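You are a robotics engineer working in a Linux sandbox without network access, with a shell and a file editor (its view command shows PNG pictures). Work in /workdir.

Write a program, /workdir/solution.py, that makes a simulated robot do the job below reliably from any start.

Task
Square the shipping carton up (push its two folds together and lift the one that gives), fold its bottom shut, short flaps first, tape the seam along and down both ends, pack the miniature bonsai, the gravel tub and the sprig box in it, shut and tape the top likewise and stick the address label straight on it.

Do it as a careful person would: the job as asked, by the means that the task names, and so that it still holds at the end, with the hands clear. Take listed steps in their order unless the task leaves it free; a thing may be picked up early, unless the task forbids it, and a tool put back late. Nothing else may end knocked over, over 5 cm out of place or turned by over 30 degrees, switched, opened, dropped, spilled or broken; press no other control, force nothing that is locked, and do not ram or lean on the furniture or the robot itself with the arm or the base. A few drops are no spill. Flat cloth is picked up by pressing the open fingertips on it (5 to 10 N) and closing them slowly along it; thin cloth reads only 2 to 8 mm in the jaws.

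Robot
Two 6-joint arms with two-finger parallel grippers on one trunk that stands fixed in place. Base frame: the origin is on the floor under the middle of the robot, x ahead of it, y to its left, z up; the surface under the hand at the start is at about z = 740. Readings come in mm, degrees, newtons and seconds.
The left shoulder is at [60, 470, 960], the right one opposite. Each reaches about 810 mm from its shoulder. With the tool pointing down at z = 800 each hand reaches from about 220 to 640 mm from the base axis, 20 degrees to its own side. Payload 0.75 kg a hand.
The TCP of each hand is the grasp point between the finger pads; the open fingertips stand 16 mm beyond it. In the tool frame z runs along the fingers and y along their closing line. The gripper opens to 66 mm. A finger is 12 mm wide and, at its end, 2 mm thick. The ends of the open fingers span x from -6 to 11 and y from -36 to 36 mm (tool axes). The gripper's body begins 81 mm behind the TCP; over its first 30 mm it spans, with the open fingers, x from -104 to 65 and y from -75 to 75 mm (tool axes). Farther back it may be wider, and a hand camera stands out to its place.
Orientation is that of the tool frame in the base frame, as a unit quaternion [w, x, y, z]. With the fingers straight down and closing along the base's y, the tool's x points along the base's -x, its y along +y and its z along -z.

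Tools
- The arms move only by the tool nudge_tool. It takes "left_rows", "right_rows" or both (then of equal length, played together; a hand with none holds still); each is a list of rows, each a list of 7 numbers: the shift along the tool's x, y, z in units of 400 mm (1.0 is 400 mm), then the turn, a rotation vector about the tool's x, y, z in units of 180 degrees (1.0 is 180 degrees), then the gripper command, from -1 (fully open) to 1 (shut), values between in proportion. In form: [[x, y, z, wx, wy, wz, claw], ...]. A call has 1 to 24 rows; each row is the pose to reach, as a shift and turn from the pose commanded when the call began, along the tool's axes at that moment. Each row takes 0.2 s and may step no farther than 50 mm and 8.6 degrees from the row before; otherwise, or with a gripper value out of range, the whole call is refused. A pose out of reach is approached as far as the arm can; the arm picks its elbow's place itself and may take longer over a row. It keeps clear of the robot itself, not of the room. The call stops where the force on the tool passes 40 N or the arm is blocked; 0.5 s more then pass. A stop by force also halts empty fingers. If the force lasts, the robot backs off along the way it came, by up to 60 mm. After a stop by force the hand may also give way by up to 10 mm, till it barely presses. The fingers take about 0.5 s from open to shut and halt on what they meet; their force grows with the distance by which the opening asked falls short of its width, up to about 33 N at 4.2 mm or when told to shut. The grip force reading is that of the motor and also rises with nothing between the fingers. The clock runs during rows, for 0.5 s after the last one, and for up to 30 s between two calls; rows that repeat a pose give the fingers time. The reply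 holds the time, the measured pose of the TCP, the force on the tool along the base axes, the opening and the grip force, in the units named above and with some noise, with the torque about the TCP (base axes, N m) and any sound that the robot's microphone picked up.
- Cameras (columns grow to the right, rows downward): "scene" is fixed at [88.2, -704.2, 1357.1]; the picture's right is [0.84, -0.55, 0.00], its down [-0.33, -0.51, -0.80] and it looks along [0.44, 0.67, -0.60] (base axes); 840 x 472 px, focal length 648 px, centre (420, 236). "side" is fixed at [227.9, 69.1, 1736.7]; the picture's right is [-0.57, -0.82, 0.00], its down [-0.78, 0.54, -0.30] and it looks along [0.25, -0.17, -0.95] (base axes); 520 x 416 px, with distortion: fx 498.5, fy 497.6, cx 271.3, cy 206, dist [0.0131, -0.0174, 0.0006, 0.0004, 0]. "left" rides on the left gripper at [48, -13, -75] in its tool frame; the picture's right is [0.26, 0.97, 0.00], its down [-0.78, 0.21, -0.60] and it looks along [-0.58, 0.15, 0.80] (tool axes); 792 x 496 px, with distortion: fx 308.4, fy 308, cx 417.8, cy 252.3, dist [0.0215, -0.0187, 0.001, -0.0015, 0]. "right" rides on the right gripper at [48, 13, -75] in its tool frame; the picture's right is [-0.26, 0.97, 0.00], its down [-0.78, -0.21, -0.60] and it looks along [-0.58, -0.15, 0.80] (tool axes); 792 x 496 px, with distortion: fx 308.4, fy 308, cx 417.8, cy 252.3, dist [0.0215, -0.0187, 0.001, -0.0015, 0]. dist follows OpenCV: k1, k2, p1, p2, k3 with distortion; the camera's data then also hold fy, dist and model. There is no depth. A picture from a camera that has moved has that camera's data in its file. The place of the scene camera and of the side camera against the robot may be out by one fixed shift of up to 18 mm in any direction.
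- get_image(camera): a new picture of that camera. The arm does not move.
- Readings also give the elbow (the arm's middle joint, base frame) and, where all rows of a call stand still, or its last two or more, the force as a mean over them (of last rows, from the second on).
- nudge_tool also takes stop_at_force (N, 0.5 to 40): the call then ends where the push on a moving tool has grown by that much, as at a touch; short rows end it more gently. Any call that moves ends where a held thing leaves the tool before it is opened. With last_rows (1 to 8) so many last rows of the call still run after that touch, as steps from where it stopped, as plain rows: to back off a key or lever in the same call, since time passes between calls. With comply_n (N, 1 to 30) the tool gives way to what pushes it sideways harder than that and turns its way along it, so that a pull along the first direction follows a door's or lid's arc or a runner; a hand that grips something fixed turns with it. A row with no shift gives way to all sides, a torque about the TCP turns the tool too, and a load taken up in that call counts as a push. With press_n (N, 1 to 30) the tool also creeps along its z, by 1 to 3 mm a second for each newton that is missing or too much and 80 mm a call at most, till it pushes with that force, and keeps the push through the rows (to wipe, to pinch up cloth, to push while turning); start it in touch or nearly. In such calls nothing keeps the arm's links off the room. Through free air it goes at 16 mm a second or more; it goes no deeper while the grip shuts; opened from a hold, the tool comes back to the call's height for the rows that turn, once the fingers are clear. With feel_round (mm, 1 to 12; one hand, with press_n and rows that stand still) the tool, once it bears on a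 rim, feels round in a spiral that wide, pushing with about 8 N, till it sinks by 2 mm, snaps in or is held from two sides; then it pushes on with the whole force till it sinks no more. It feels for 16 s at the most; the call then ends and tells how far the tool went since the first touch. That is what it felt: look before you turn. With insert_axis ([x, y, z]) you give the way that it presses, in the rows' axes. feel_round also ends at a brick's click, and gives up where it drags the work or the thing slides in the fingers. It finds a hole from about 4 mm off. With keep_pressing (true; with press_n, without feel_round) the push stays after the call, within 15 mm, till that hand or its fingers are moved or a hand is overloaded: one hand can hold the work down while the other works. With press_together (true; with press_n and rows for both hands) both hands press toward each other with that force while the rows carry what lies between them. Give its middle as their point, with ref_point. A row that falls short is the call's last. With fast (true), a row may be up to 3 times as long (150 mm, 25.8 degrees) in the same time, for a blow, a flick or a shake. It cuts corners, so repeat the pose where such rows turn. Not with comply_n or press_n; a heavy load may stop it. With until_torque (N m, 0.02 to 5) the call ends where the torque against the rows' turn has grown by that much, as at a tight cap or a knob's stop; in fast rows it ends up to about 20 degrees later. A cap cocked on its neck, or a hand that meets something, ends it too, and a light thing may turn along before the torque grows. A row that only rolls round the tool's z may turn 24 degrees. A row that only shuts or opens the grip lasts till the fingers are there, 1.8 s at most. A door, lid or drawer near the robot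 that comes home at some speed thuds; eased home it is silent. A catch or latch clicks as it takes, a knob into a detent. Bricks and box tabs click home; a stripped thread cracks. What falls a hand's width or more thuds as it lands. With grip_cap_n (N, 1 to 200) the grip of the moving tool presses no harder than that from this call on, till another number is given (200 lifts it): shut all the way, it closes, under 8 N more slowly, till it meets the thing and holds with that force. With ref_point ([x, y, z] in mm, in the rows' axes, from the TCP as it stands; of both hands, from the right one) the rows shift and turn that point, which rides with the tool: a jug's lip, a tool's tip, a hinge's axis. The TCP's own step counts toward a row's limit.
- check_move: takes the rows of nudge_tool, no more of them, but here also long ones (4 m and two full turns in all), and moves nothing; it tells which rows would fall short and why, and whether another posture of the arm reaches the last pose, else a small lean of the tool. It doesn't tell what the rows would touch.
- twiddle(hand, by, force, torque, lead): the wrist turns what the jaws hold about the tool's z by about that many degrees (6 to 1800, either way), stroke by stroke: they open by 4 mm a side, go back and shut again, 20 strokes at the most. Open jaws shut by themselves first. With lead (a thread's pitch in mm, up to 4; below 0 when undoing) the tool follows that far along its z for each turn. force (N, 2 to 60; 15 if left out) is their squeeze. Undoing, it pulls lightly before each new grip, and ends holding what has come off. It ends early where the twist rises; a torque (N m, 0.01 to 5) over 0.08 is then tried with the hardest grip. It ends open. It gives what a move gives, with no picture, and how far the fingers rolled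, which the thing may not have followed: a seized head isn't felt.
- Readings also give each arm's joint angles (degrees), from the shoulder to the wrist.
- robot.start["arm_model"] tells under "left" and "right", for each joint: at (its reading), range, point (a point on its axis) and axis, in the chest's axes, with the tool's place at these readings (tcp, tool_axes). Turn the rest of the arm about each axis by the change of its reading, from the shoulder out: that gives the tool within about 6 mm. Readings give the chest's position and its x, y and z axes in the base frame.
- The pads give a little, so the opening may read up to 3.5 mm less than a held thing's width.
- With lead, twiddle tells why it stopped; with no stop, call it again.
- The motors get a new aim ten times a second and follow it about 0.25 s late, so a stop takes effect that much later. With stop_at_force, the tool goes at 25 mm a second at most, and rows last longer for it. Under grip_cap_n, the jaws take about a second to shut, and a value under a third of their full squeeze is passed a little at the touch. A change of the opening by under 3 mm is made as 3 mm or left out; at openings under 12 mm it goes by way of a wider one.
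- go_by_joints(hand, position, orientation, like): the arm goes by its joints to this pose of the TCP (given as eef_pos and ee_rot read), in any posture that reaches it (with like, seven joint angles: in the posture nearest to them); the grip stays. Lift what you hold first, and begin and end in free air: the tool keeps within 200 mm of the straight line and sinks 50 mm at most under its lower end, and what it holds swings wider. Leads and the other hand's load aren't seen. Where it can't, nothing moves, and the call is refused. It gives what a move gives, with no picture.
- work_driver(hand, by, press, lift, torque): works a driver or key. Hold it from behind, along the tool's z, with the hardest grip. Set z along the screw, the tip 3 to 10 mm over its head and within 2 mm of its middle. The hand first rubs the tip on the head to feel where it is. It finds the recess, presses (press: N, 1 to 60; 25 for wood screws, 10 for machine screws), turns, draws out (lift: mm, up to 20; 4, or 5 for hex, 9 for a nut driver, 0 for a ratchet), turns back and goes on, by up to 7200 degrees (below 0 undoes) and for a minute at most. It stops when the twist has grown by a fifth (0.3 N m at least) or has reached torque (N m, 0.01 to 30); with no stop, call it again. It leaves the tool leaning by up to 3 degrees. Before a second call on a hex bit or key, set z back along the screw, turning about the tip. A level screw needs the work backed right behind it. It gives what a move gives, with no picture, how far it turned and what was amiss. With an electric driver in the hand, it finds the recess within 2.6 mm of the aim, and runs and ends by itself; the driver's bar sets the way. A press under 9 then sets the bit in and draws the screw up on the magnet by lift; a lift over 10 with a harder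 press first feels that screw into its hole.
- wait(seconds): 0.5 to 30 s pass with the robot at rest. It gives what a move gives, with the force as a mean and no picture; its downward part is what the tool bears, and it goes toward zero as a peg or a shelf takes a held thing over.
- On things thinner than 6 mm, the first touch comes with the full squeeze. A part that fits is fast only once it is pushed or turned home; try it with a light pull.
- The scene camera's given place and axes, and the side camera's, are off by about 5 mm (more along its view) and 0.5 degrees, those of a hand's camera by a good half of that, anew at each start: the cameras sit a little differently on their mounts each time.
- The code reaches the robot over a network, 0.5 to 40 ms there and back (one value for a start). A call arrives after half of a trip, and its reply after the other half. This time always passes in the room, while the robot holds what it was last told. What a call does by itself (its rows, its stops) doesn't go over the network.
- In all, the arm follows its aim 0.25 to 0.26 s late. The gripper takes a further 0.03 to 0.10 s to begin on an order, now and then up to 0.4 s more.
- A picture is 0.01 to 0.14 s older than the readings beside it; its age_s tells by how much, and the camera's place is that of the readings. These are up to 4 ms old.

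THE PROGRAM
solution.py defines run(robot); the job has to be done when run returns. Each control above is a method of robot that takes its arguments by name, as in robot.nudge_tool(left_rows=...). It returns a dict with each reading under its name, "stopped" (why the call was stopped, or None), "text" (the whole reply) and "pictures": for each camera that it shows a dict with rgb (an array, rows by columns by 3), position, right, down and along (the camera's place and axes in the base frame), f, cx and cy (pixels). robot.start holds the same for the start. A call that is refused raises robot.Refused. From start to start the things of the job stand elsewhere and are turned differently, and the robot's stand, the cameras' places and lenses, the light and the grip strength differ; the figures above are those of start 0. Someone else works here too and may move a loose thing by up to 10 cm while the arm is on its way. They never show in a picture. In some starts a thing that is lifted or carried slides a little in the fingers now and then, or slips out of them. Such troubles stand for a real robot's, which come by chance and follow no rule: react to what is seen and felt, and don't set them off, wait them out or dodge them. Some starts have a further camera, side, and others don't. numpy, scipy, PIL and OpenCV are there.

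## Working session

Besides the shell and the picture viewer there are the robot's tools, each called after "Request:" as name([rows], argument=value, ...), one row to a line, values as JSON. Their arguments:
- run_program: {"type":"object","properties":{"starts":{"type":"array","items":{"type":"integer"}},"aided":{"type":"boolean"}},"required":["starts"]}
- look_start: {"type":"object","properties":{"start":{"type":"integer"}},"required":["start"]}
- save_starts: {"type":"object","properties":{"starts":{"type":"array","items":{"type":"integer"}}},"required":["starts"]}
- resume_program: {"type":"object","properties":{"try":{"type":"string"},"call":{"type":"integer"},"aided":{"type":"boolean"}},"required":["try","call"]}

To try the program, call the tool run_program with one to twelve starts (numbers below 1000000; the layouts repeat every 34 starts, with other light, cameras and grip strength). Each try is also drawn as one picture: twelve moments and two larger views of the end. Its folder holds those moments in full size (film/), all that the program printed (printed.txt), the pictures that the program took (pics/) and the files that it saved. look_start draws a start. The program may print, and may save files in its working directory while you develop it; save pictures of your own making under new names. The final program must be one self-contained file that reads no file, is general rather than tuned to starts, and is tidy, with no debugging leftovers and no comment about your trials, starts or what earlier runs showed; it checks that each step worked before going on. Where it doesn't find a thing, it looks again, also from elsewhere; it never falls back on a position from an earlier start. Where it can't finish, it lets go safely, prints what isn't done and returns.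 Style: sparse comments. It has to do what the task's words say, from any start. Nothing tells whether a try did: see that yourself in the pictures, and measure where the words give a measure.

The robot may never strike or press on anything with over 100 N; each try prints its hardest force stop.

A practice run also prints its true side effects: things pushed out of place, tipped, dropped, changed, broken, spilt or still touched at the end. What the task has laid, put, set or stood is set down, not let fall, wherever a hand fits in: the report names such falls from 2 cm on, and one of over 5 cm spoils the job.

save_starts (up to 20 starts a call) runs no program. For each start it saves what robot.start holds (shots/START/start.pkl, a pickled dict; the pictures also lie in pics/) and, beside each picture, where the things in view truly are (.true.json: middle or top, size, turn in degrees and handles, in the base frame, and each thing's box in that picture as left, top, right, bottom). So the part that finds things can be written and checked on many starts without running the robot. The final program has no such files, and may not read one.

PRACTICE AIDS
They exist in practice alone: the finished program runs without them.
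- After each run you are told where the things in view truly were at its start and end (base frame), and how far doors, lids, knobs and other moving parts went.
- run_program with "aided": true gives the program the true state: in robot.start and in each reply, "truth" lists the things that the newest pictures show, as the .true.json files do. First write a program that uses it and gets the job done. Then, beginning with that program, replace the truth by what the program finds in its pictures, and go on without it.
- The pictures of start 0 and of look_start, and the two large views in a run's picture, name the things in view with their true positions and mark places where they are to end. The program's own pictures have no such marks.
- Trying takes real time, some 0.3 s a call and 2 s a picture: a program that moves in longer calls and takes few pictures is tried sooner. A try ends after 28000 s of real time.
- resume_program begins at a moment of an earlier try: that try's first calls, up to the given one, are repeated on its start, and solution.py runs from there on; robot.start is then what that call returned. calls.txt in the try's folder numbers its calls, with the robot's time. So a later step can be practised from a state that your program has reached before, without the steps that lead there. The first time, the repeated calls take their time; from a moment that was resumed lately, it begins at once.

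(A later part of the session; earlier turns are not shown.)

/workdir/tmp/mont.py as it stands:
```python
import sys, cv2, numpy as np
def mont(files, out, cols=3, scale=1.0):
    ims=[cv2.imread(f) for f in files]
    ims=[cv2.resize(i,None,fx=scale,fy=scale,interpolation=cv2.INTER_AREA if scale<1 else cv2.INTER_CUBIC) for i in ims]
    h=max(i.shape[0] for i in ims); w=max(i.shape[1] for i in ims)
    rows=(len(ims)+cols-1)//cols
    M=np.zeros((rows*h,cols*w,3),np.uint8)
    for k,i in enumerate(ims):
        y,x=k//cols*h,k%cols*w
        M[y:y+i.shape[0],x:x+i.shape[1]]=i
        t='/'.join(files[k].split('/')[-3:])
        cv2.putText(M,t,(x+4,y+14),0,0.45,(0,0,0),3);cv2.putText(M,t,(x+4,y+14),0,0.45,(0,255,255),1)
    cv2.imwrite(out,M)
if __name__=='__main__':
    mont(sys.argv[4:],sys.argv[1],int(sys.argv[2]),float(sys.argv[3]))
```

View /workdir/tmp/m1.png

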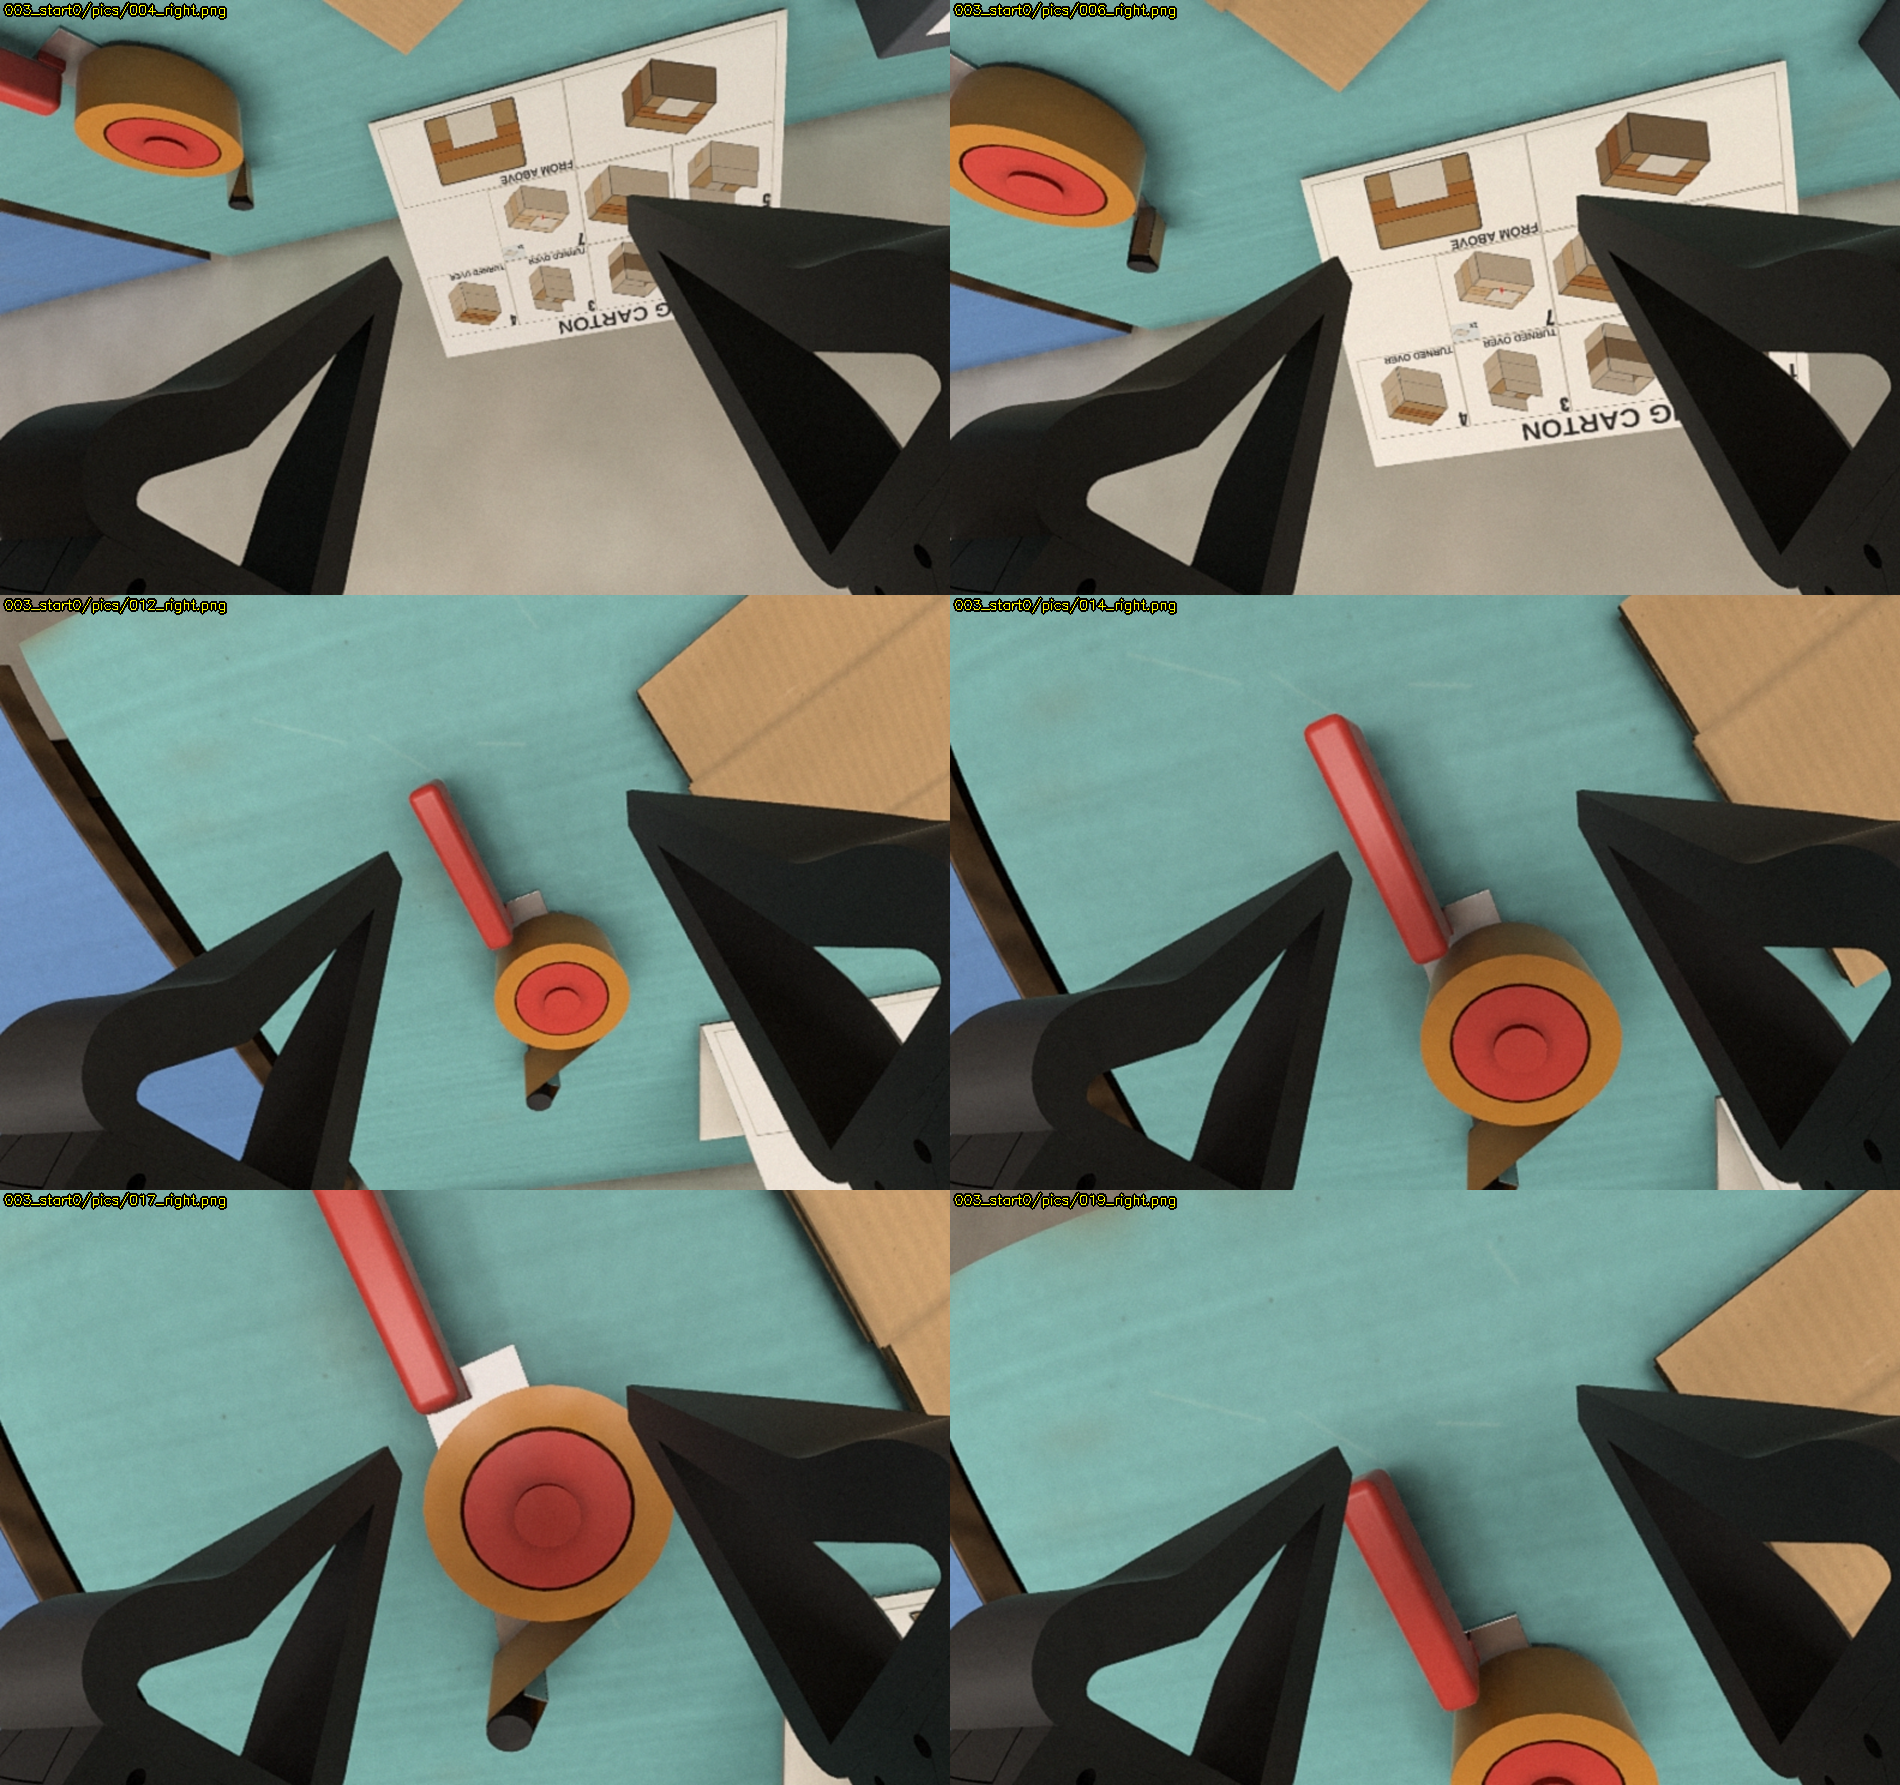

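View /workdir/tmp/m2.png

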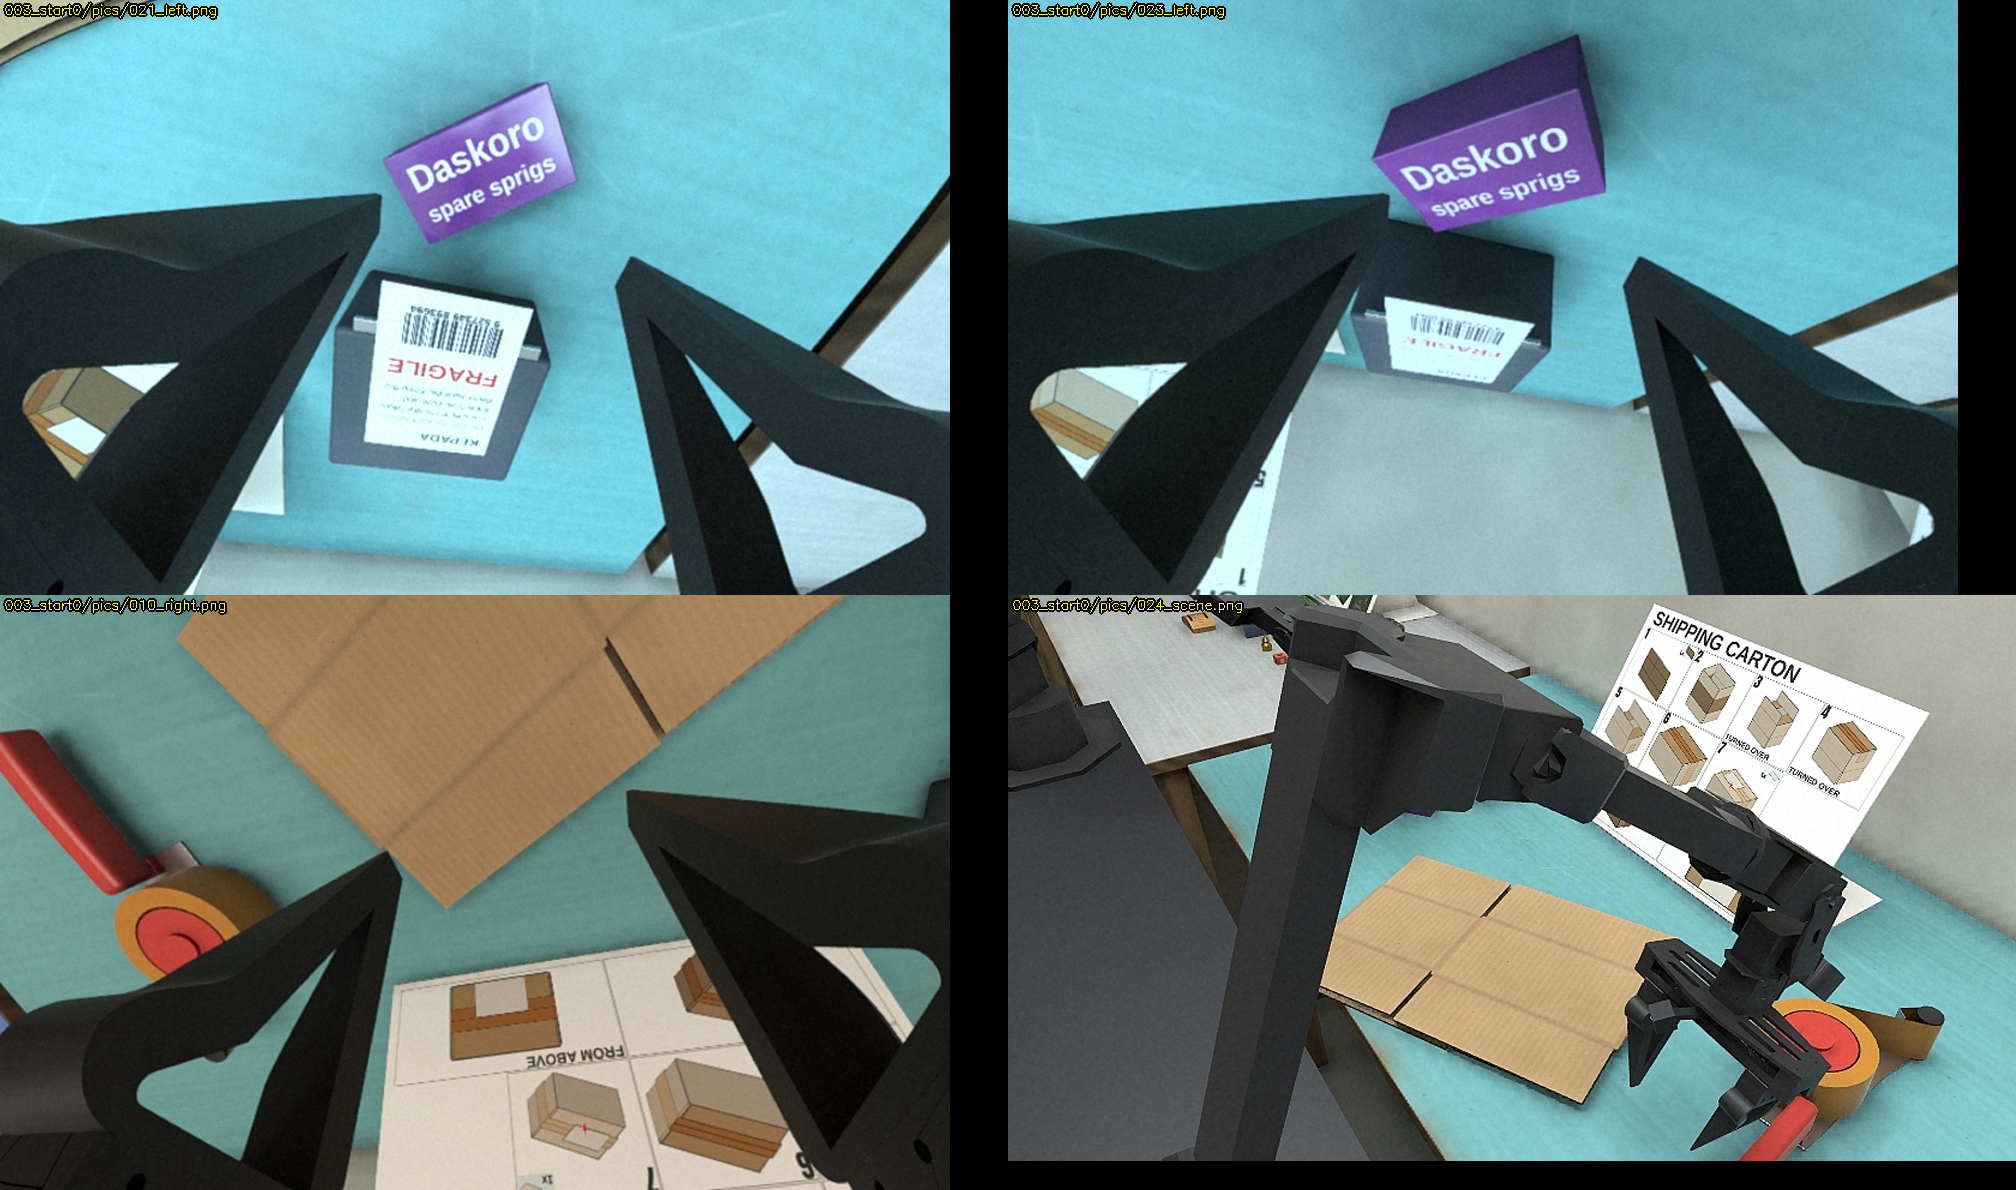

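```bash
cd /workdir; python3 - <<'E'
import json,glob
for s in range(40):
    seen=set()
    for f in glob.glob(f'shots/{s}/pics/*.true.json'):
        for t in json.load(open(f))['things']:
            if ('gun' in t['name'] or 'leaf' in t['name'] or 'tape' in t['name']) and t['name'] not in seen: print(s,t); seen.add(t['name'])
import cv2,numpy as np
im=cv2.imread('shots/10/pics/000_scene.png')
im=cv2.imread('shots/5/pics/000_scene.png')
src=np.float32([[638,31],[880,215],[665,382],[526,178]])
im0=cv2.imread('shots/0/pics/000_scene.png')
src=np.float32([[540,8],[768,98],[643,301],[460,168]])
H=cv2.getPerspectiveTransform(src,np.float32([[0,0],[1000,0],[1000,800],[0,800]]))
ref=cv2.warpPerspective(im0,H,(1000,800),flags=cv2.INTER_CUBIC)
acc=ref.astype(float);n=1
sift=cv2.SIFT_create(); k0,d0=sift.detectAndCompute(cv2.resize(ref,None,fx=.6,fy=.6),None)
for s in range(1,40):
    im=cv2.imread(f'shots/{s}/pics/000_scene.png'); u=cv2.resize(im,None,fx=2,fy=2,interpolation=cv2.INTER_CUBIC)
    k,d=sift.detectAndCompute(u,None)
    m=[a for a,b in cv2.BFMatcher().knnMatch(d0,d,k=2) if a.distance<.75*b.distance]
    if len(m)<30: continue
    Hh,inl=cv2.findHomography(np.float32([k[a.trainIdx].pt for a in m]),np.float32([k0[a.queryIdx].pt for a in m])/.6,cv2.RANSAC,3)
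    if inl.sum()<60: continue
    w=cv2.warpPerspective(u,Hh,(1000,800),flags=cv2.INTER_CUBIC,borderValue=(220,220,220))
    acc+=w;n+=1
a=acc/n; a=a+1.5*(a-cv2.GaussianBlur(a,(0,0),3)); print(n)
cv2.imwrite('tmp/m1.png',np.clip(a*1.1,0,255).astype(np.uint8))
E
```

```text
7 {'name': 'red tape gun', 'centre': [464.0, -456.0, 769.0], 'size': [307.0, 125.0, 58.0], 'yaw': 10.0, 'tilt': 0, 'foot_top_z': [740.0, 798.0], 'handles': [[375.0, -489.0, 769.0]], 'box': [38, 229, 116, 363]}
13 {'name': 'red tape gun', 'centre': [586.0, -394.0, 769.0], 'size': [307.0, 125.0, 58.0], 'yaw': 0.0, 'tilt': 0, 'foot_top_z': [740.0, 798.0], 'handles': [[493.0, -411.0, 769.0]], 'box': [470, 107, 543, 270]}
20 {'name': 'leaflet', 'centre': [701.0, -170.0, 873.0], 'size': [420.0, 193.0, 265.0], 'yaw': -94.0, 'tilt': 0, 'foot_top_z': [740.0, 1005.0], 'box': [131, -11, 373, 163]}
22 {'name': 'leaflet', 'centre': [720.0, -235.0, 873.0], 'size': [420.0, 193.0, 265.0], 'yaw': -95.0, 'tilt': 0, 'foot_top_z': [740.0, 1005.0], 'box': [148, 71, 280, 214]}
36
```

View /workdir/tmp/m1.png

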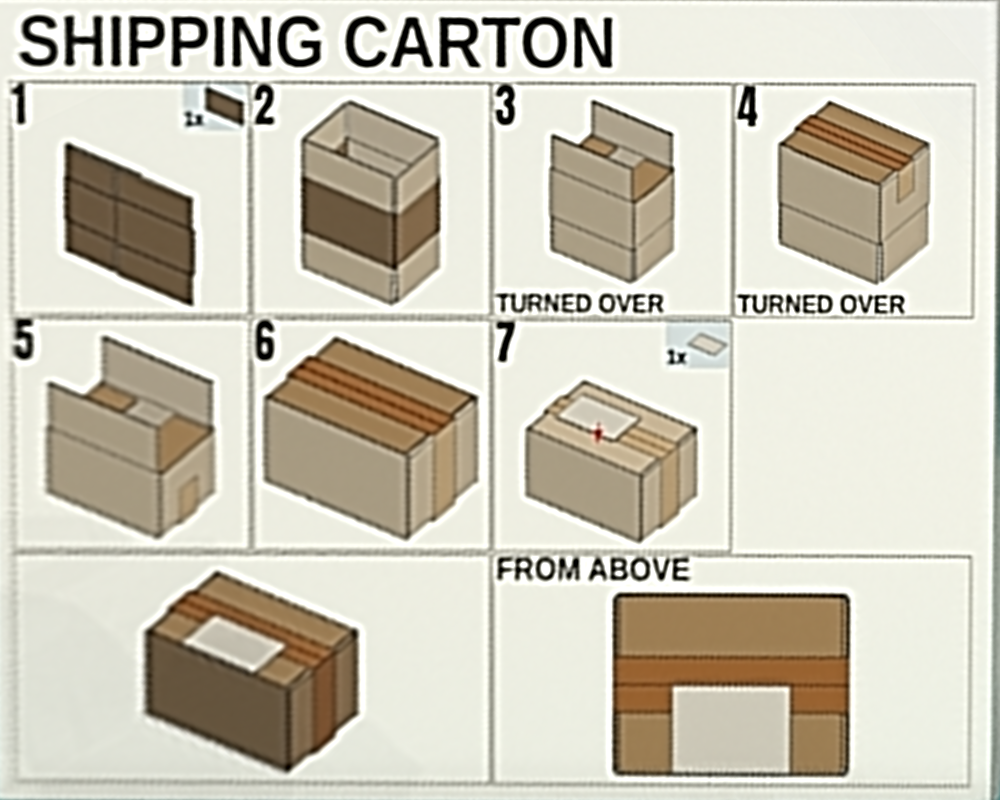

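```bash
mkdir -p /workdir/dev && cd /workdir
cat > dev/kin.py <<'E'
import numpy as np
from scipy.spatial.transform import Rotation as Rot
def rx(a): c,s=np.cos(a),np.sin(a); return np.array([[1,0,0],[0,c,-s],[0,s,c]])
def ry(a): c,s=np.cos(a),np.sin(a); return np.array([[c,0,s],[0,1,0],[-s,0,c]])
def rz(a): c,s=np.cos(a),np.sin(a); return np.array([[c,-s,0],[s,c,0],[0,0,1]])
def q2R(q): return Rot.from_quat([q[1],q[2],q[3],q[0]]).as_matrix()
SIDE={'left':-1,'right':1}
TOOL=np.array([[0,0,1.],[0,1,0],[-1,0,0]]).T
TOOL=np.array([[0,0,1.],[0,1,0],[-1,0,0]])
def chain(h,q,L=199.7):
    s=SIDE[h]; q=np.radians(q)
    S=np.array([60,-470.*s,960]); R1=rz(s*q[0]); R2=R1@ry(q[1]); E=S+R2@[60,0,300]
    R3=R2@ry(q[2]-np.pi/2); W=E+R3@[300,0,0]; R4=R3@rx(s*q[3]); R5=R4@ry(q[4]); R6=R5@rx(s*q[5])
    T=W+R6@[L,0,0]
    return T,R6@TOOL,[S,S,E,W,W,W],[s*R1[:,2],R2[:,1],R3[:,1],s*R4[:,0],R5[:,1],s*R6[:,0]]
def fk(h,q): return chain(h,q)[:2]
def q6(r,h): q=r[h+'_joint angles']; return np.array(q[:2]+q[3:],float)
if __name__=='__main__':
    import pickle
    for s in range(0,40,4):
        r=pickle.load(open(f'/workdir/shots/{s}/start.pkl','rb'))
        for h in SIDE:
            q=r['arm_model'][h]['at']; q=q[:2]+q[3:]
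            T,R=fk(h,q); m=r['arm_model'][h]
            print(s,h,(T-r[h+'_eef_pos']).round(1),np.degrees(Rot.from_matrix(R.T@q2R(r[h+'_ee_rot'])).as_rotvec()).round(2),(T-np.array(m['tcp'])-[0,0,960]).round(1), (R.T@(np.array(r['pictures'][h]['position'])-r[h+'_eef_pos'])).round(1),r['pictures'][h]['f'],r['pictures'][h]['rgb'].shape)
E
python3 dev/kin.py
```

```text
0 left [0.6 0.  0.1] [-0.03 -0.03 -0.04] [ 0.3 -0.3 -0.1] [ 48.2 -12.8 -74. ] 308.4 (496, 792, 3)
0 right [0.2 0.3 0.2] [ 0.05 -0.03  0.06] [ 0.2  0.4 -0. ] [ 48.4  12.8 -76. ] 308.4 (496, 792, 3)
4 left [ 0.3 -0.   0. ] [-0.03  0.03 -0.03] [0.2 0.3 0. ] [ 48.9 -13.5 -74. ] 308.4 (496, 792, 3)
4 right [ 0.1  0.2 -0.1] [-0.02 -0.03 -0.06] [ 0.2  0.3 -0.1] [ 48.5  13.  -75.7] 308.4 (496, 792, 3)
8 left [0.3 0.4 0.3] [-0.04 -0.13 -0.03] [0.3 0.3 0.1] [ 48.1 -12.  -74.3] 308.4 (496, 792, 3)
8 right [ 0.3  0.4 -0.2] [ 0.03 -0.07  0.05] [ 0.3  0.3 -0.1] [ 48.2  13.1 -75.4] 308.4 (496, 792, 3)
12 left [ 0.1 -0.3  0. ] [-0.08 -0.01 -0.01] [ 0.1 -0.4 -0.1] [ 48.4 -12.9 -74.3] 308.4 (496, 792, 3)
12 right [ 0.1  0.3 -0.1] [ 0.06 -0.09  0.11] [ 0.2  0.4 -0. ] [ 48.6  12.7 -75.4] 308.4 (496, 792, 3)
16 left [ 0.3 -0.3 -0. ] [-0.06 -0.07  0.01] [ 0.2 -0.3 -0.2] [ 48.2 -13.1 -74.2] 308.4 (496, 792, 3)
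16 right [0.  0.1 0. ] [-0.01  0.    0.02] [0.2 0.3 0. ] [ 48.6  12.7 -75.5] 308.4 (496, 792, 3)
20 left [ 0.2 -0.3 -0.2] [-0.06 -0.07 -0.06] [ 0.2 -0.3 -0.1] [ 48.6 -12.8 -73.9] 308.4 (496, 792, 3)
20 right [ 0.2  0.2 -0.3] [-0.   -0.   -0.04] [ 0.2  0.2 -0.1] [ 48.5  13.  -75. ] 308.4 (496, 792, 3)
24 left [ 0.5  0.1 -0.3] [-0.05 -0.02 -0.14] [ 0.2  0.3 -0.2] [ 47.7 -12.9 -74. ] 308.4 (496, 792, 3)
24 right [ 0.1  0.2 -0.1] [ 0.08 -0.09 -0.07] [ 0.2  0.3 -0.1] [ 48.1  12.7 -75.4] 308.4 (496, 792, 3)
28 left [ 0.2 -0.4 -0.3] [-0.04 -0.05 -0.04] [ 0.1 -0.3 -0.2] [ 48.4 -13.4 -73.8] 308.4 (496, 792, 3)
28 right [0.2 0.  0.1] [-0.   -0.03  0.03] [0.2 0.3 0.1] [ 48.   12.7 -75.4] 308.4 (496, 792, 3)
32 left [ 0.2 -0.4 -0.1] [ 0.03 -0.03 -0.05] [ 0.1 -0.3 -0.2] [ 47.7 -12.8 -74.1] 308.4 (496, 792, 3)
32 right [0.1 0.3 0.2] [-0.03 -0.11 -0.05] [0.3 0.3 0.1] [ 48.2  12.7 -75.8] 308.4 (496, 792, 3)
36 left [ 0.  -0.2  0. ] [ 0.02 -0.05 -0.07] [ 0.2 -0.3  0. ] [ 48.6 -12.2 -73.8] 308.4 (496, 792, 3)
36 right [ 0.3  0.5 -0.2] [ 0.04 -0.11 -0.02] [ 0.2  0.3 -0.1] [ 48.1  13.3 -75.8] 308.4 (496, 792, 3)
```

```bash
cd /workdir; cat > tmp/dims.py <<'E'
import json,glob,numpy as np,collections
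A=collections.defaultdict(list)
for s in range(40):
    T={}
    for f in glob.glob(f'shots/{s}/pics/*.true.json'):
        for t in json.load(open(f))['things']: T[t['name']]=t
    if 'shipping carton' not in T or 'shipping carton back wall' not in T: continue
    c=np.array(T['shipping carton']['centre']); b=np.array(T['shipping carton back wall']['pivot'])
    d=(b-c)[:2]; d/=np.linalg.norm(d); M=np.array([[d[0],d[1],0],[-d[1],d[0],0],[0,0,1]]); c[2]=740
    for n,t in T.items():
        if n.startswith('shipping'):
            for k in('centre','pivot','top'):
                if k in t: A[n,k].append(M@(np.array(t[k])-c))
            if 'handles' in t: A[n,'h'].append(M@(np.array(t['handles'][0])-c))
            if 'now' in t: A[n,'now'].append(t['now'])
for k in sorted(A): print(k,len(A[k]),np.mean(A[k],0).round(1),np.std(A[k],0).round(1))
E
python3 tmp/dims.py
```

```text
('shipping carton', 'centre') 37 [0. 0. 2.] [0. 0. 0.]
('shipping carton back bottom flap', 'centre') 37 [149.8 -93.9  11. ] [0.4 0.3 0. ]
('shipping carton back bottom flap', 'h') 37 [ 185.6 -123.6   11. ] [0.3 0.3 0. ]
('shipping carton back bottom flap', 'now') 37 0.0 0.0
('shipping carton back bottom flap', 'pivot') 37 [149.9 -55.7  11. ] [0.4 0.4 0. ]
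('shipping carton back top flap', 'centre') 18 [149.9  93.8  11. ] [0.4 0.2 0. ]
('shipping carton back top flap', 'h') 18 [150.  123.6  11. ] [0.4 0.3 0. ]
('shipping carton back top flap', 'now') 18 0.0 0.0
('shipping carton back top flap', 'pivot') 18 [150.1  55.8  11. ] [0.4 0.3 0. ]
('shipping carton back wall', 'centre') 37 [149.8  -0.   11. ] [0.4 0.3 0. ]
('shipping carton back wall', 'now') 37 178.0 0.0
('shipping carton back wall', 'pivot') 37 [259.9   0.    9. ] [0.4 0.  0. ]
('shipping carton front bottom flap', 'centre') 37 [ -0.  -93.9   2. ] [0.3 0.4 0. ]
('shipping carton front bottom flap', 'h') 37 [ -35.8 -123.7    2. ] [0.5 0.4 0. ]
('shipping carton front bottom flap', 'now') 37 0.0 0.0
('shipping carton front bottom flap', 'pivot') 37 [ -0.1 -55.7   2. ] [0.4 0.4 0. ]
('shipping carton front top flap', 'centre') 32 [-0.1 93.9  2. ] [0.4 0.3 0. ]
('shipping carton front top flap', 'h') 32 [ -0.  123.6   2. ] [0.4 0.4 0. ]
('shipping carton front top flap', 'now') 32 0.0 0.0
('shipping carton front top flap', 'pivot') 32 [-0.  55.7  2. ] [0.4 0.4 0. ]
('shipping carton inside', 'top') 37 [ -0.1 -49.6  78. ] [0.4 0.4 0. ]
('shipping carton left bottom flap', 'centre') 37 [-35.1 -89.9   8. ] [0.4 0.3 0. ]
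('shipping carton left bottom flap', 'h') 37 [ -11.2 -119.8    9. ] [0.4 0.4 0. ]
('shipping carton left bottom flap', 'now') 37 0.0 0.0
('shipping carton left bottom flap', 'pivot') 37 [-35.2 -51.7   8. ] [0.3 0.4 0. ]
('shipping carton left top flap', 'centre') 35 [-35.1  90.    8. ] [0.5 0.4 0. ]
('shipping carton left top flap', 'h') 35 [-35.1 119.7   8. ] [0.4 0.4 0. ]
('shipping carton left top flap', 'now') 35 0.0 0.0
('shipping carton left top flap', 'pivot') 35 [-35.1  51.8   8. ] [0.4 0.4 0. ]
('shipping carton left wall', 'centre') 37 [-35.2   0.    8. ] [0.4 0.4 0. ]
('shipping carton left wall', 'now') 37 2.0 0.0
('shipping carton left wall', 'pivot') 37 [39.9 -0.   9. ] [0.4 0.3 0. ]
('shipping carton right bottom flap', 'centre') 24 [185. -90.   4.] [0.4 0.3 0. ]
('shipping carton right bottom flap', 'h') 24 [ 161.  -119.8    4. ] [0.4 0.3 0. ]
('shipping carton right bottom flap', 'now') 24 0.0 0.0
('shipping carton right bottom flap', 'pivot') 24 [185.  -51.8   4. ] [0.4 0.3 0. ]
('shipping carton right wall', 'centre') 22 [1.854e+02 1.000e-01 4.000e+00] [0.4 0.3 0. ]
('shipping carton right wall', 'now') 22 2.0 0.0
('shipping carton right wall', 'pivot') 22 [1.1e+02 1.0e-01 3.0e+00] [0.3 0.3 0. ]
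```

```bash
cd /workdir; cat > dev/base.py <<'E'
import numpy as np, cv2, pickle
from scipy.spatial.transform import Rotation as Rot
SIDE={'left':-1,'right':1}
HANDS=('left','right')
TOOL=np.array([[0,0,1.],[0,1,0],[-1,0,0]])
QLO=np.array([-175,-104,2,-175,-105,-175.]); QHI=np.array([175,70,178,175,126,175.])
def rx(a): c,s=np.cos(a),np.sin(a); return np.array([[1,0,0],[0,c,-s],[0,s,c]])
def ry(a): c,s=np.cos(a),np.sin(a); return np.array([[c,0,s],[0,1,0],[-s,0,c]])
def rz(a): c,s=np.cos(a),np.sin(a); return np.array([[c,-s,0],[s,c,0],[0,0,1]])
def q2R(q): return Rot.from_quat([q[1],q[2],q[3],q[0]]).as_matrix()
def R2q(R): q=Rot.from_matrix(R).as_quat(); return [float(q[3]),float(q[0]),float(q[1]),float(q[2])]
def rv(R): return Rot.from_matrix(R).as_rotvec()
def ex(w): return Rot.from_rotvec(w).as_matrix()
def unit(v): v=np.array(v,float); return v/np.linalg.norm(v)
def frame(z,y):
    z=unit(z); y=np.array(y,float); y=unit(y-z*(y@z))
    return np.stack([np.cross(y,z),y,z],1)
def chain(h,q):
    s=SIDE[h]; q=np.radians(q)
    S=np.array([60,-470.*s,960]); R1=rz(s*q[0]); R2=R1@ry(q[1]); E=S+R2@[60,0,300]
    R3=R2@ry(q[2]-np.pi/2); W=E+R3@[300,0,0]; R4=R3@rx(s*q[3]); R5=R4@ry(q[4]); R6=R5@rx(s*q[5])
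    T=W+R6@[199.6,0,0]
    return T,R6@TOOL,np.array([S,S,E,W,W,W]),np.array([s*R1[:,2],R2[:,1],R3[:,1],s*R4[:,0],R5[:,1],s*R6[:,0]])
def fk(h,q): return chain(h,q)[:2]
def ik(h,p,R,near):
    s=SIDE[h]; R6=R@TOOL.T; W=p-R6[:,0]*199.6-[60,-470.*s,960]
    a=np.arctan2(W[1],W[0]); r=np.hypot(W[0],W[1]); d=np.hypot(r,W[2]); U=np.hypot(60,300)
    if d>U+300-1 or d<60: return None
    up=np.arctan2(r,W[2])-np.arccos((U*U+d*d-9e4)/(2*U*d)); q2=up-np.arctan2(60,300)
    pitch=np.arctan2(-(W[2]-U*np.cos(up)),r-U*np.sin(up))
    M=(rz(a)@ry(pitch)).T@R6; best=None
    for sg in(1,-1):
        q5=sg*np.arccos(np.clip(M[0,0],-1,1)); q4=np.arctan2(sg*M[1,0],-sg*M[2,0]); q6=np.arctan2(sg*M[0,1],sg*M[0,2])
        q=np.degrees([s*a,q2,pitch-q2+np.pi/2,s*q4,q5,s*q6])
        q[[3,5]]+=360*np.round((np.asarray(near)[[3,5]]-q[[3,5]])/360)
        if best is None or np.abs(q-near).sum()<np.abs(best-near).sum(): best=q
    return best
def margin(q): return -99 if q is None else min((q-QLO).min(),(QHI-q).min())
def q6(r,h): q=r[h+'_joint angles']; return np.array(q[:2]+q[3:],float)
def jac(h,q):
    T,R,P,A=chain(h,q); return np.vstack([np.cross(A,T-P).T/1000,A.T])
class Log:
    def __init__(s,robot): s.r=robot; s.start=robot.start; s.Refused=robot.Refused; s.log=[('start',{},robot.start)]
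    def __getattr__(s,n):
        def f(**kw):
            r=getattr(s.r,n)(**kw); s.log.append((n,kw,r)); return r
        return f
    def note(s,**kw): s.log.append(('note',kw,{}))
    def save(s):
        out=[]
        for n,kw,r in s.log:
            r=dict(r); r['pictures']={c:dict(p,rgb=cv2.imencode('.jpg',p['rgb'],[1,96])[1]) for c,p in r.get('pictures',{}).items()}; out.append((n,kw,r))
        pickle.dump(out,open('log.pkl','wb'))
def load(d):
    L=pickle.load(open(d+'/log.pkl','rb'))
    for n,kw,r in L:
        for p in r['pictures'].values(): p['rgb']=cv2.imdecode(p['rgb'],1)
    return L
E
cat > dev/x_cal.py <<'E'
def path_ok(h,p0,R0,q,p,R):
    w=rv(R0.T@R)
    for t in np.linspace(0,1,15):
        q=ik(h,p0+(p-p0)*t,R0@ex(w*t),q)
        if margin(q)<8 or abs(q[4])<15 or q[2]<25: return None
    return q
class B:
    def __init__(s,robot):
        s.r=robot; s.last=robot.start
        s.cmd={h:(np.array(s.last[h+'_eef_pos']),q2R(s.last[h+'_ee_rot'])) for h in HANDS}
        s.g={'left':-1,'right':-1}
    def move(s,h,p,R,g=None,step=40,**kw):
        if g is not None: s.g[h]=g
        p=np.array(p,float)
        p0,R0=s.cmd[h]; w=rv(R0.T@R)
        n=int(max(1,np.ceil(np.linalg.norm(p-p0)/step),np.ceil(np.degrees(np.linalg.norm(w))/8)))
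        rows=[[float(v) for v in list(R0.T@(p-p0)*k/n/400)+list(w*k/n/np.pi)+[s.g[h]]] for k in range(1,n+1)]
        s.last=s.r.nudge_tool(**{h+'_rows':rows},**kw)
        s.cmd[h]=(p,R); s.r.note(h=h,p=p,R=R)
        return s.last
def run(robot):
    robot=Log(robot); b=B(robot); rng=np.random.default_rng(1)
    T={t['name']:t for t in robot.start['truth']}
    C=np.array(T['shipping carton left wall']['pivot'])
    for h in ('right','left'):
        home=b.cmd[h]
        o='left' if h=='right' else 'right'
        b.move(o,[300,-SIDE[o]*400,1050],frame([0,0,-1],[0,1,0]))
        n=0
        while n<22:
            z=unit([rng.uniform(-.5,1),SIDE[h]*rng.uniform(-.4,1.5),-1]); a=rng.uniform(-2,2)+SIDE[h]*.7
            R=frame(z,[-np.sin(a),np.cos(a),0])
            look=R@unit([-0.3,-SIDE[h]*.12,0.95])
            if look[2]>-.6: continue
            p=C+rng.uniform(-25,25,3)*[1,1,0]-look*rng.uniform(240,340)-R@[48,13*SIDE[h],-75]
            if p[2]<860 or p[0]>C[0]+100 or p[0]<220: continue
            if np.linalg.norm(rv(b.cmd[h][1].T@R))>2.2: continue
            if path_ok(h,*b.cmd[h],q6(b.last,h),p,R) is None: continue
            b.move(h,p,R,g=1); b.r.wait(seconds=0.5); b.r.get_image(camera=h); n+=1
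        p,R=b.cmd[h]; b.move(h,[p[0],p[1]-SIDE[h]*60,1000],R)
    robot.save()
E
cat dev/base.py dev/x_cal.py > solution.py; python3 - <<'E'
import sys; sys.path.insert(0,'/workdir/dev')
from base import *
for h in HANDS:
    q=np.array([30,20,80,-40,50,70.]); print(ik(h,*fk(h,q),q+5))
E
```

```text
[ 30.  20.  80. -40.  50.  70.]
[ 30.  20.  80. -40.  50.  70.]
```

Request:
run_program(starts=[1,7], aided=true)

```text
start 1: the program ran to its end; ended at 156 s after 136 calls; force stops 0; side effects: none; picture: runs/004_start1/film.png
truly, at the start (base frame, mm): shipping carton middle [423.0, -92.0, 742.0], turned -95.0 degrees; miniature bonsai middle [360.0, 124.0, 783.0], turned -84.0 degrees; shipping carton inside top [374.0, -88.0, 818.0], turned -95.0 degrees; gravel tub middle [374.0, 203.0, 771.0], turned 100.0 degrees; sprig box middle [256.0, 223.0, 757.0], turned -92.0 degrees; address label middle [505.0, 170.0, 815.0], turned -90.0 degrees; shipping carton left bottom flap middle [337.0, -49.0, 748.0], turned to 0.0 degrees (shut 90.0, open 0.0); shipping carton front bottom flap middle [330.0, -84.0, 742.0], turned to 0.0 degrees (shut 90.0, open 0.0); shipping carton left wall middle [426.0, -57.0, 748.0], turned to 2.0 degrees (shut 90.0, open 0.0); shipping carton back bottom flap middle [316.0, -233.0, 751.0], turned to 0.0 degrees (shut 90.0, open 0.0); shipping carton back wall middle [410.0, -241.0, 751.0], turned to 178.0 degrees (shut 90.0, open 0.0); shipping carton right bottom flap middle [317.0, -268.0, 744.0], turned to -0.0 degrees (shut 90.0, open 0.0); shipping carton left top flap middle [516.0, -65.0, 748.0], turned to 0.0 degrees (shut 90.0, open 0.0); shipping carton front top flap middle [516.0, -100.0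, 742.0], turned to 0.0 degrees (shut 90.0, open 0.0); shipping carton right wall middle [407.0, -277.0, 744.0], turned to 2.0 degrees (shut 90.0, open 0.0); shipping carton back top flap middle [503.0, -250.0, 751.0], turned to 0.0 degrees (shut 90.0, open 0.0)
truly, at the end (base frame, mm): miniature bonsai middle [360.0, 124.0, 783.0], turned -84.0 degrees; shipping carton inside top [374.0, -88.0, 818.0], turned -95.0 degrees; gravel tub middle [374.0, 203.0, 771.0], turned 100.0 degrees; sprig box middle [256.0, 223.0, 757.0], turned -92.0 degrees; address label middle [505.0, 170.0, 815.0], turned -90.0 degrees; label feeder middle [531.0, 170.0, 777.0], turned -90.0 degrees; shipping carton left top flap middle [516.0, -65.0, 748.0], turned to 0.0 degrees (shut 90.0, open 0.0); shipping carton left wall middle [426.0, -57.0, 748.0], turned to 2.0 degrees (shut 90.0, open 0.0); shipping carton front top flap middle [516.0, -100.0, 742.0], turned to 0.0 degrees (shut 90.0, open 0.0); shipping carton left bottom flap middle [337.0, -49.0, 748.0], turned to 0.0 degrees (shut 90.0, open 0.0); shipping carton front bottom flap middle [330.0, -84.0, 742.0], turned to 0.0 degrees (shut 90.0, open 0.0); red tape gun middle [414.0, -506.0, 769.0], turned 10.0 degrees; shipping carton right bottom flap middle [317.0, -268.0, 744.0], turned to -0.0 degrees (shut 90.0, open 0.0); shipping carton back bottom flap middle [316.0, -233.0, 751.0], turned to 0.0 degrees (shut 90.0, open 0.0); shipping carton right wall middle [407.0, -277.0, 744.0], turned to 2.0 degrees (shut 90.0, open 0.0); shipping carton back wall middle [410.0, -241.0, 751.0], turned to 178.0 degrees (shut 90.0, open 0.0)
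truly, parts that move: shipping carton left bottom flap turns from 90 (shut) to 0 (open) degrees: 0 at the start, 0 to 0 on the way, 0 at the end; shipping carton front bottom flap turns from 90 (shut) to 0 (open) degrees: 0 at the start, 0 to 0 on the way, 0 at the end; shipping carton left wall turns from 90 (shut) to 0 (open) degrees: 2 at the start, 2 to 2 on the way, 2 at the end; shipping carton back bottom flap turns from 90 (shut) to 0 (open) degrees: 0 at the start, 0 to 0 on the way, 0 at the end; shipping carton back wall turns from 90 (shut) to 0 (open) degrees: 178 at the start, 178 to 178 on the way, 178 at the end; shipping carton right bottom flap turns from 90 (shut) to 0 (open) degrees: -0 at the start, -0 to -0 on the way, -0 at the end; shipping carton left top flap turns from 90 (shut) to 0 (open) degrees: 0 at the start, 0 to 0 on the way, 0 at the end; shipping carton front top flap turns from 90 (shut) to 0 (open) degrees: 0 at the start, 0 to 0 on the way, 0 at the end

start 7: the program ran to its end; ended at 154 s after 136 calls; force stops 0; side effects: none; picture: runs/004_start7/film.png
truly, at the start (base frame, mm): shipping carton middle [450.0, -55.0, 742.0], turned -90.0 degrees; miniature bonsai middle [456.0, 315.0, 783.0], turned -162.0 degrees; shipping carton inside top [400.0, -55.0, 818.0], turned -90.0 degrees; gravel tub middle [312.0, 283.0, 771.0], turned 174.0 degrees; sprig box middle [315.0, 152.0, 757.0], turned -12.0 degrees; address label middle [555.0, 220.0, 815.0], turned -90.0 degrees; shipping carton front bottom flap middle [356.0, -55.0, 742.0], turned to 0.0 degrees (shut 90.0, open 0.0); shipping carton left bottom flap middle [360.0, -20.0, 748.0], turned to 0.0 degrees (shut 90.0, open 0.0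); shipping carton back bottom flap middle [356.0, -205.0, 751.0], turned to 0.0 degrees (shut 90.0, open 0.0); shipping carton left wall middle [450.0, -20.0, 748.0], turned to 2.0 degrees (shut 90.0, open 0.0); shipping carton back wall middle [450.0, -205.0, 751.0], turned to 178.0 degrees (shut 90.0, open 0.0); label feeder middle [581.0, 220.0, 777.0], turned -90.0 degrees; shipping carton left top flap middle [540.0, -20.0, 748.0], turned to 0.0 degrees (shut 90.0, open 0.0); shipping carton front top flap middle [544.0, -55.0, 742.0], turned to 0.0 degrees (shut 90.0, open 0.0); shipping carton back top flap middle [544.0, -205.0, 751.0], turned to 0.0 degrees (shut 90.0, open 0.0); red tape gun middle [464.0, -456.0, 769.0], turned 10.0 degrees
truly, at the end (base frame, mm): shipping carton middle [450.0, -55.0, 742.0], turned -90.0 degrees; miniature bonsai middle [456.0, 315.0, 783.0], turned -162.0 degrees; shipping carton inside top [400.0, -55.0, 818.0], turned -90.0 degrees; gravel tub middle [312.0, 283.0, 771.0], turned 174.0 degrees; sprig box middle [315.0, 152.0, 757.0], turned -12.0 degrees; address label middle [555.0, 220.0, 815.0], turned -90.0 degrees; shipping carton left top flap middle [540.0, -20.0, 748.0], turned to 0.0 degrees (shut 90.0, open 0.0); label feeder middle [581.0, 220.0, 777.0], turned -90.0 degrees; shipping carton left wall middle [450.0, -20.0, 748.0], turned to 2.0 degrees (shut 90.0, open 0.0); shipping carton front top flap middle [544.0, -55.0, 742.0], turned to 0.0 degrees (shut 90.0, open 0.0); shipping carton left bottom flap middle [360.0, -20.0, 748.0], turned to 0.0 degrees (shut 90.0, open 0.0); shipping carton front bottom flap middle [356.0, -55.0, 742.0], turned to 0.0 degrees (shut 90.0, open 0.0); red tape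 gun middle [464.0, -456.0, 769.0], turned 10.0 degrees; shipping carton right bottom flap middle [360.0, -240.0, 744.0], turned to -0.0 degrees (shut 90.0, open 0.0); shipping carton back bottom flap middle [356.0, -205.0, 751.0], turned to 0.0 degrees (shut 90.0, open 0.0); shipping carton back top flap middle [544.0, -205.0, 751.0], turned to 0.0 degrees (shut 90.0, open 0.0)
truly, parts that move: shipping carton front bottom flap turns from 90 (shut) to 0 (open) degrees: 0 at the start, 0 to 0 on the way, 0 at the end; shipping carton left bottom flap turns from 90 (shut) to 0 (open) degrees: 0 at the start, 0 to 0 on the way, 0 at the end; shipping carton back bottom flap turns from 90 (shut) to 0 (open) degrees: 0 at the start, 0 to 0 on the way, 0 at the end; shipping carton left wall turns from 90 (shut) to 0 (open) degrees: 2 at the start, 2 to 2 on the way, 2 at the end; shipping carton back wall turns from 90 (shut) to 0 (open) degrees: 178 at the start, 178 to 178 on the way, 178 at the end; shipping carton left top flap turns from 90 (shut) to 0 (open) degrees: 0 at the start, 0 to 0 on the way, 0 at the end; shipping carton front top flap turns from 90 (shut) to 0 (open) degrees: 0 at the start, 0 to 0 on the way, 0 at the end; shipping carton back top flap turns from 90 (shut) to 0 (open) degrees: 0 at the start, 0 to 0 on the way, 0 at the end
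```

```bash
ls /workdir/runs/*
```

```text
/workdir/runs/003_start0:
calls.txt
film
film.png
pics
printed.txt
solution.py

/workdir/runs/004_start1:
calls.txt
film
film.png
log.pkl
pics
printed.txt
solution.py

/workdir/runs/004_start7:
calls.txt
film
film.png
log.pkl
pics
printed.txt
solution.py
```

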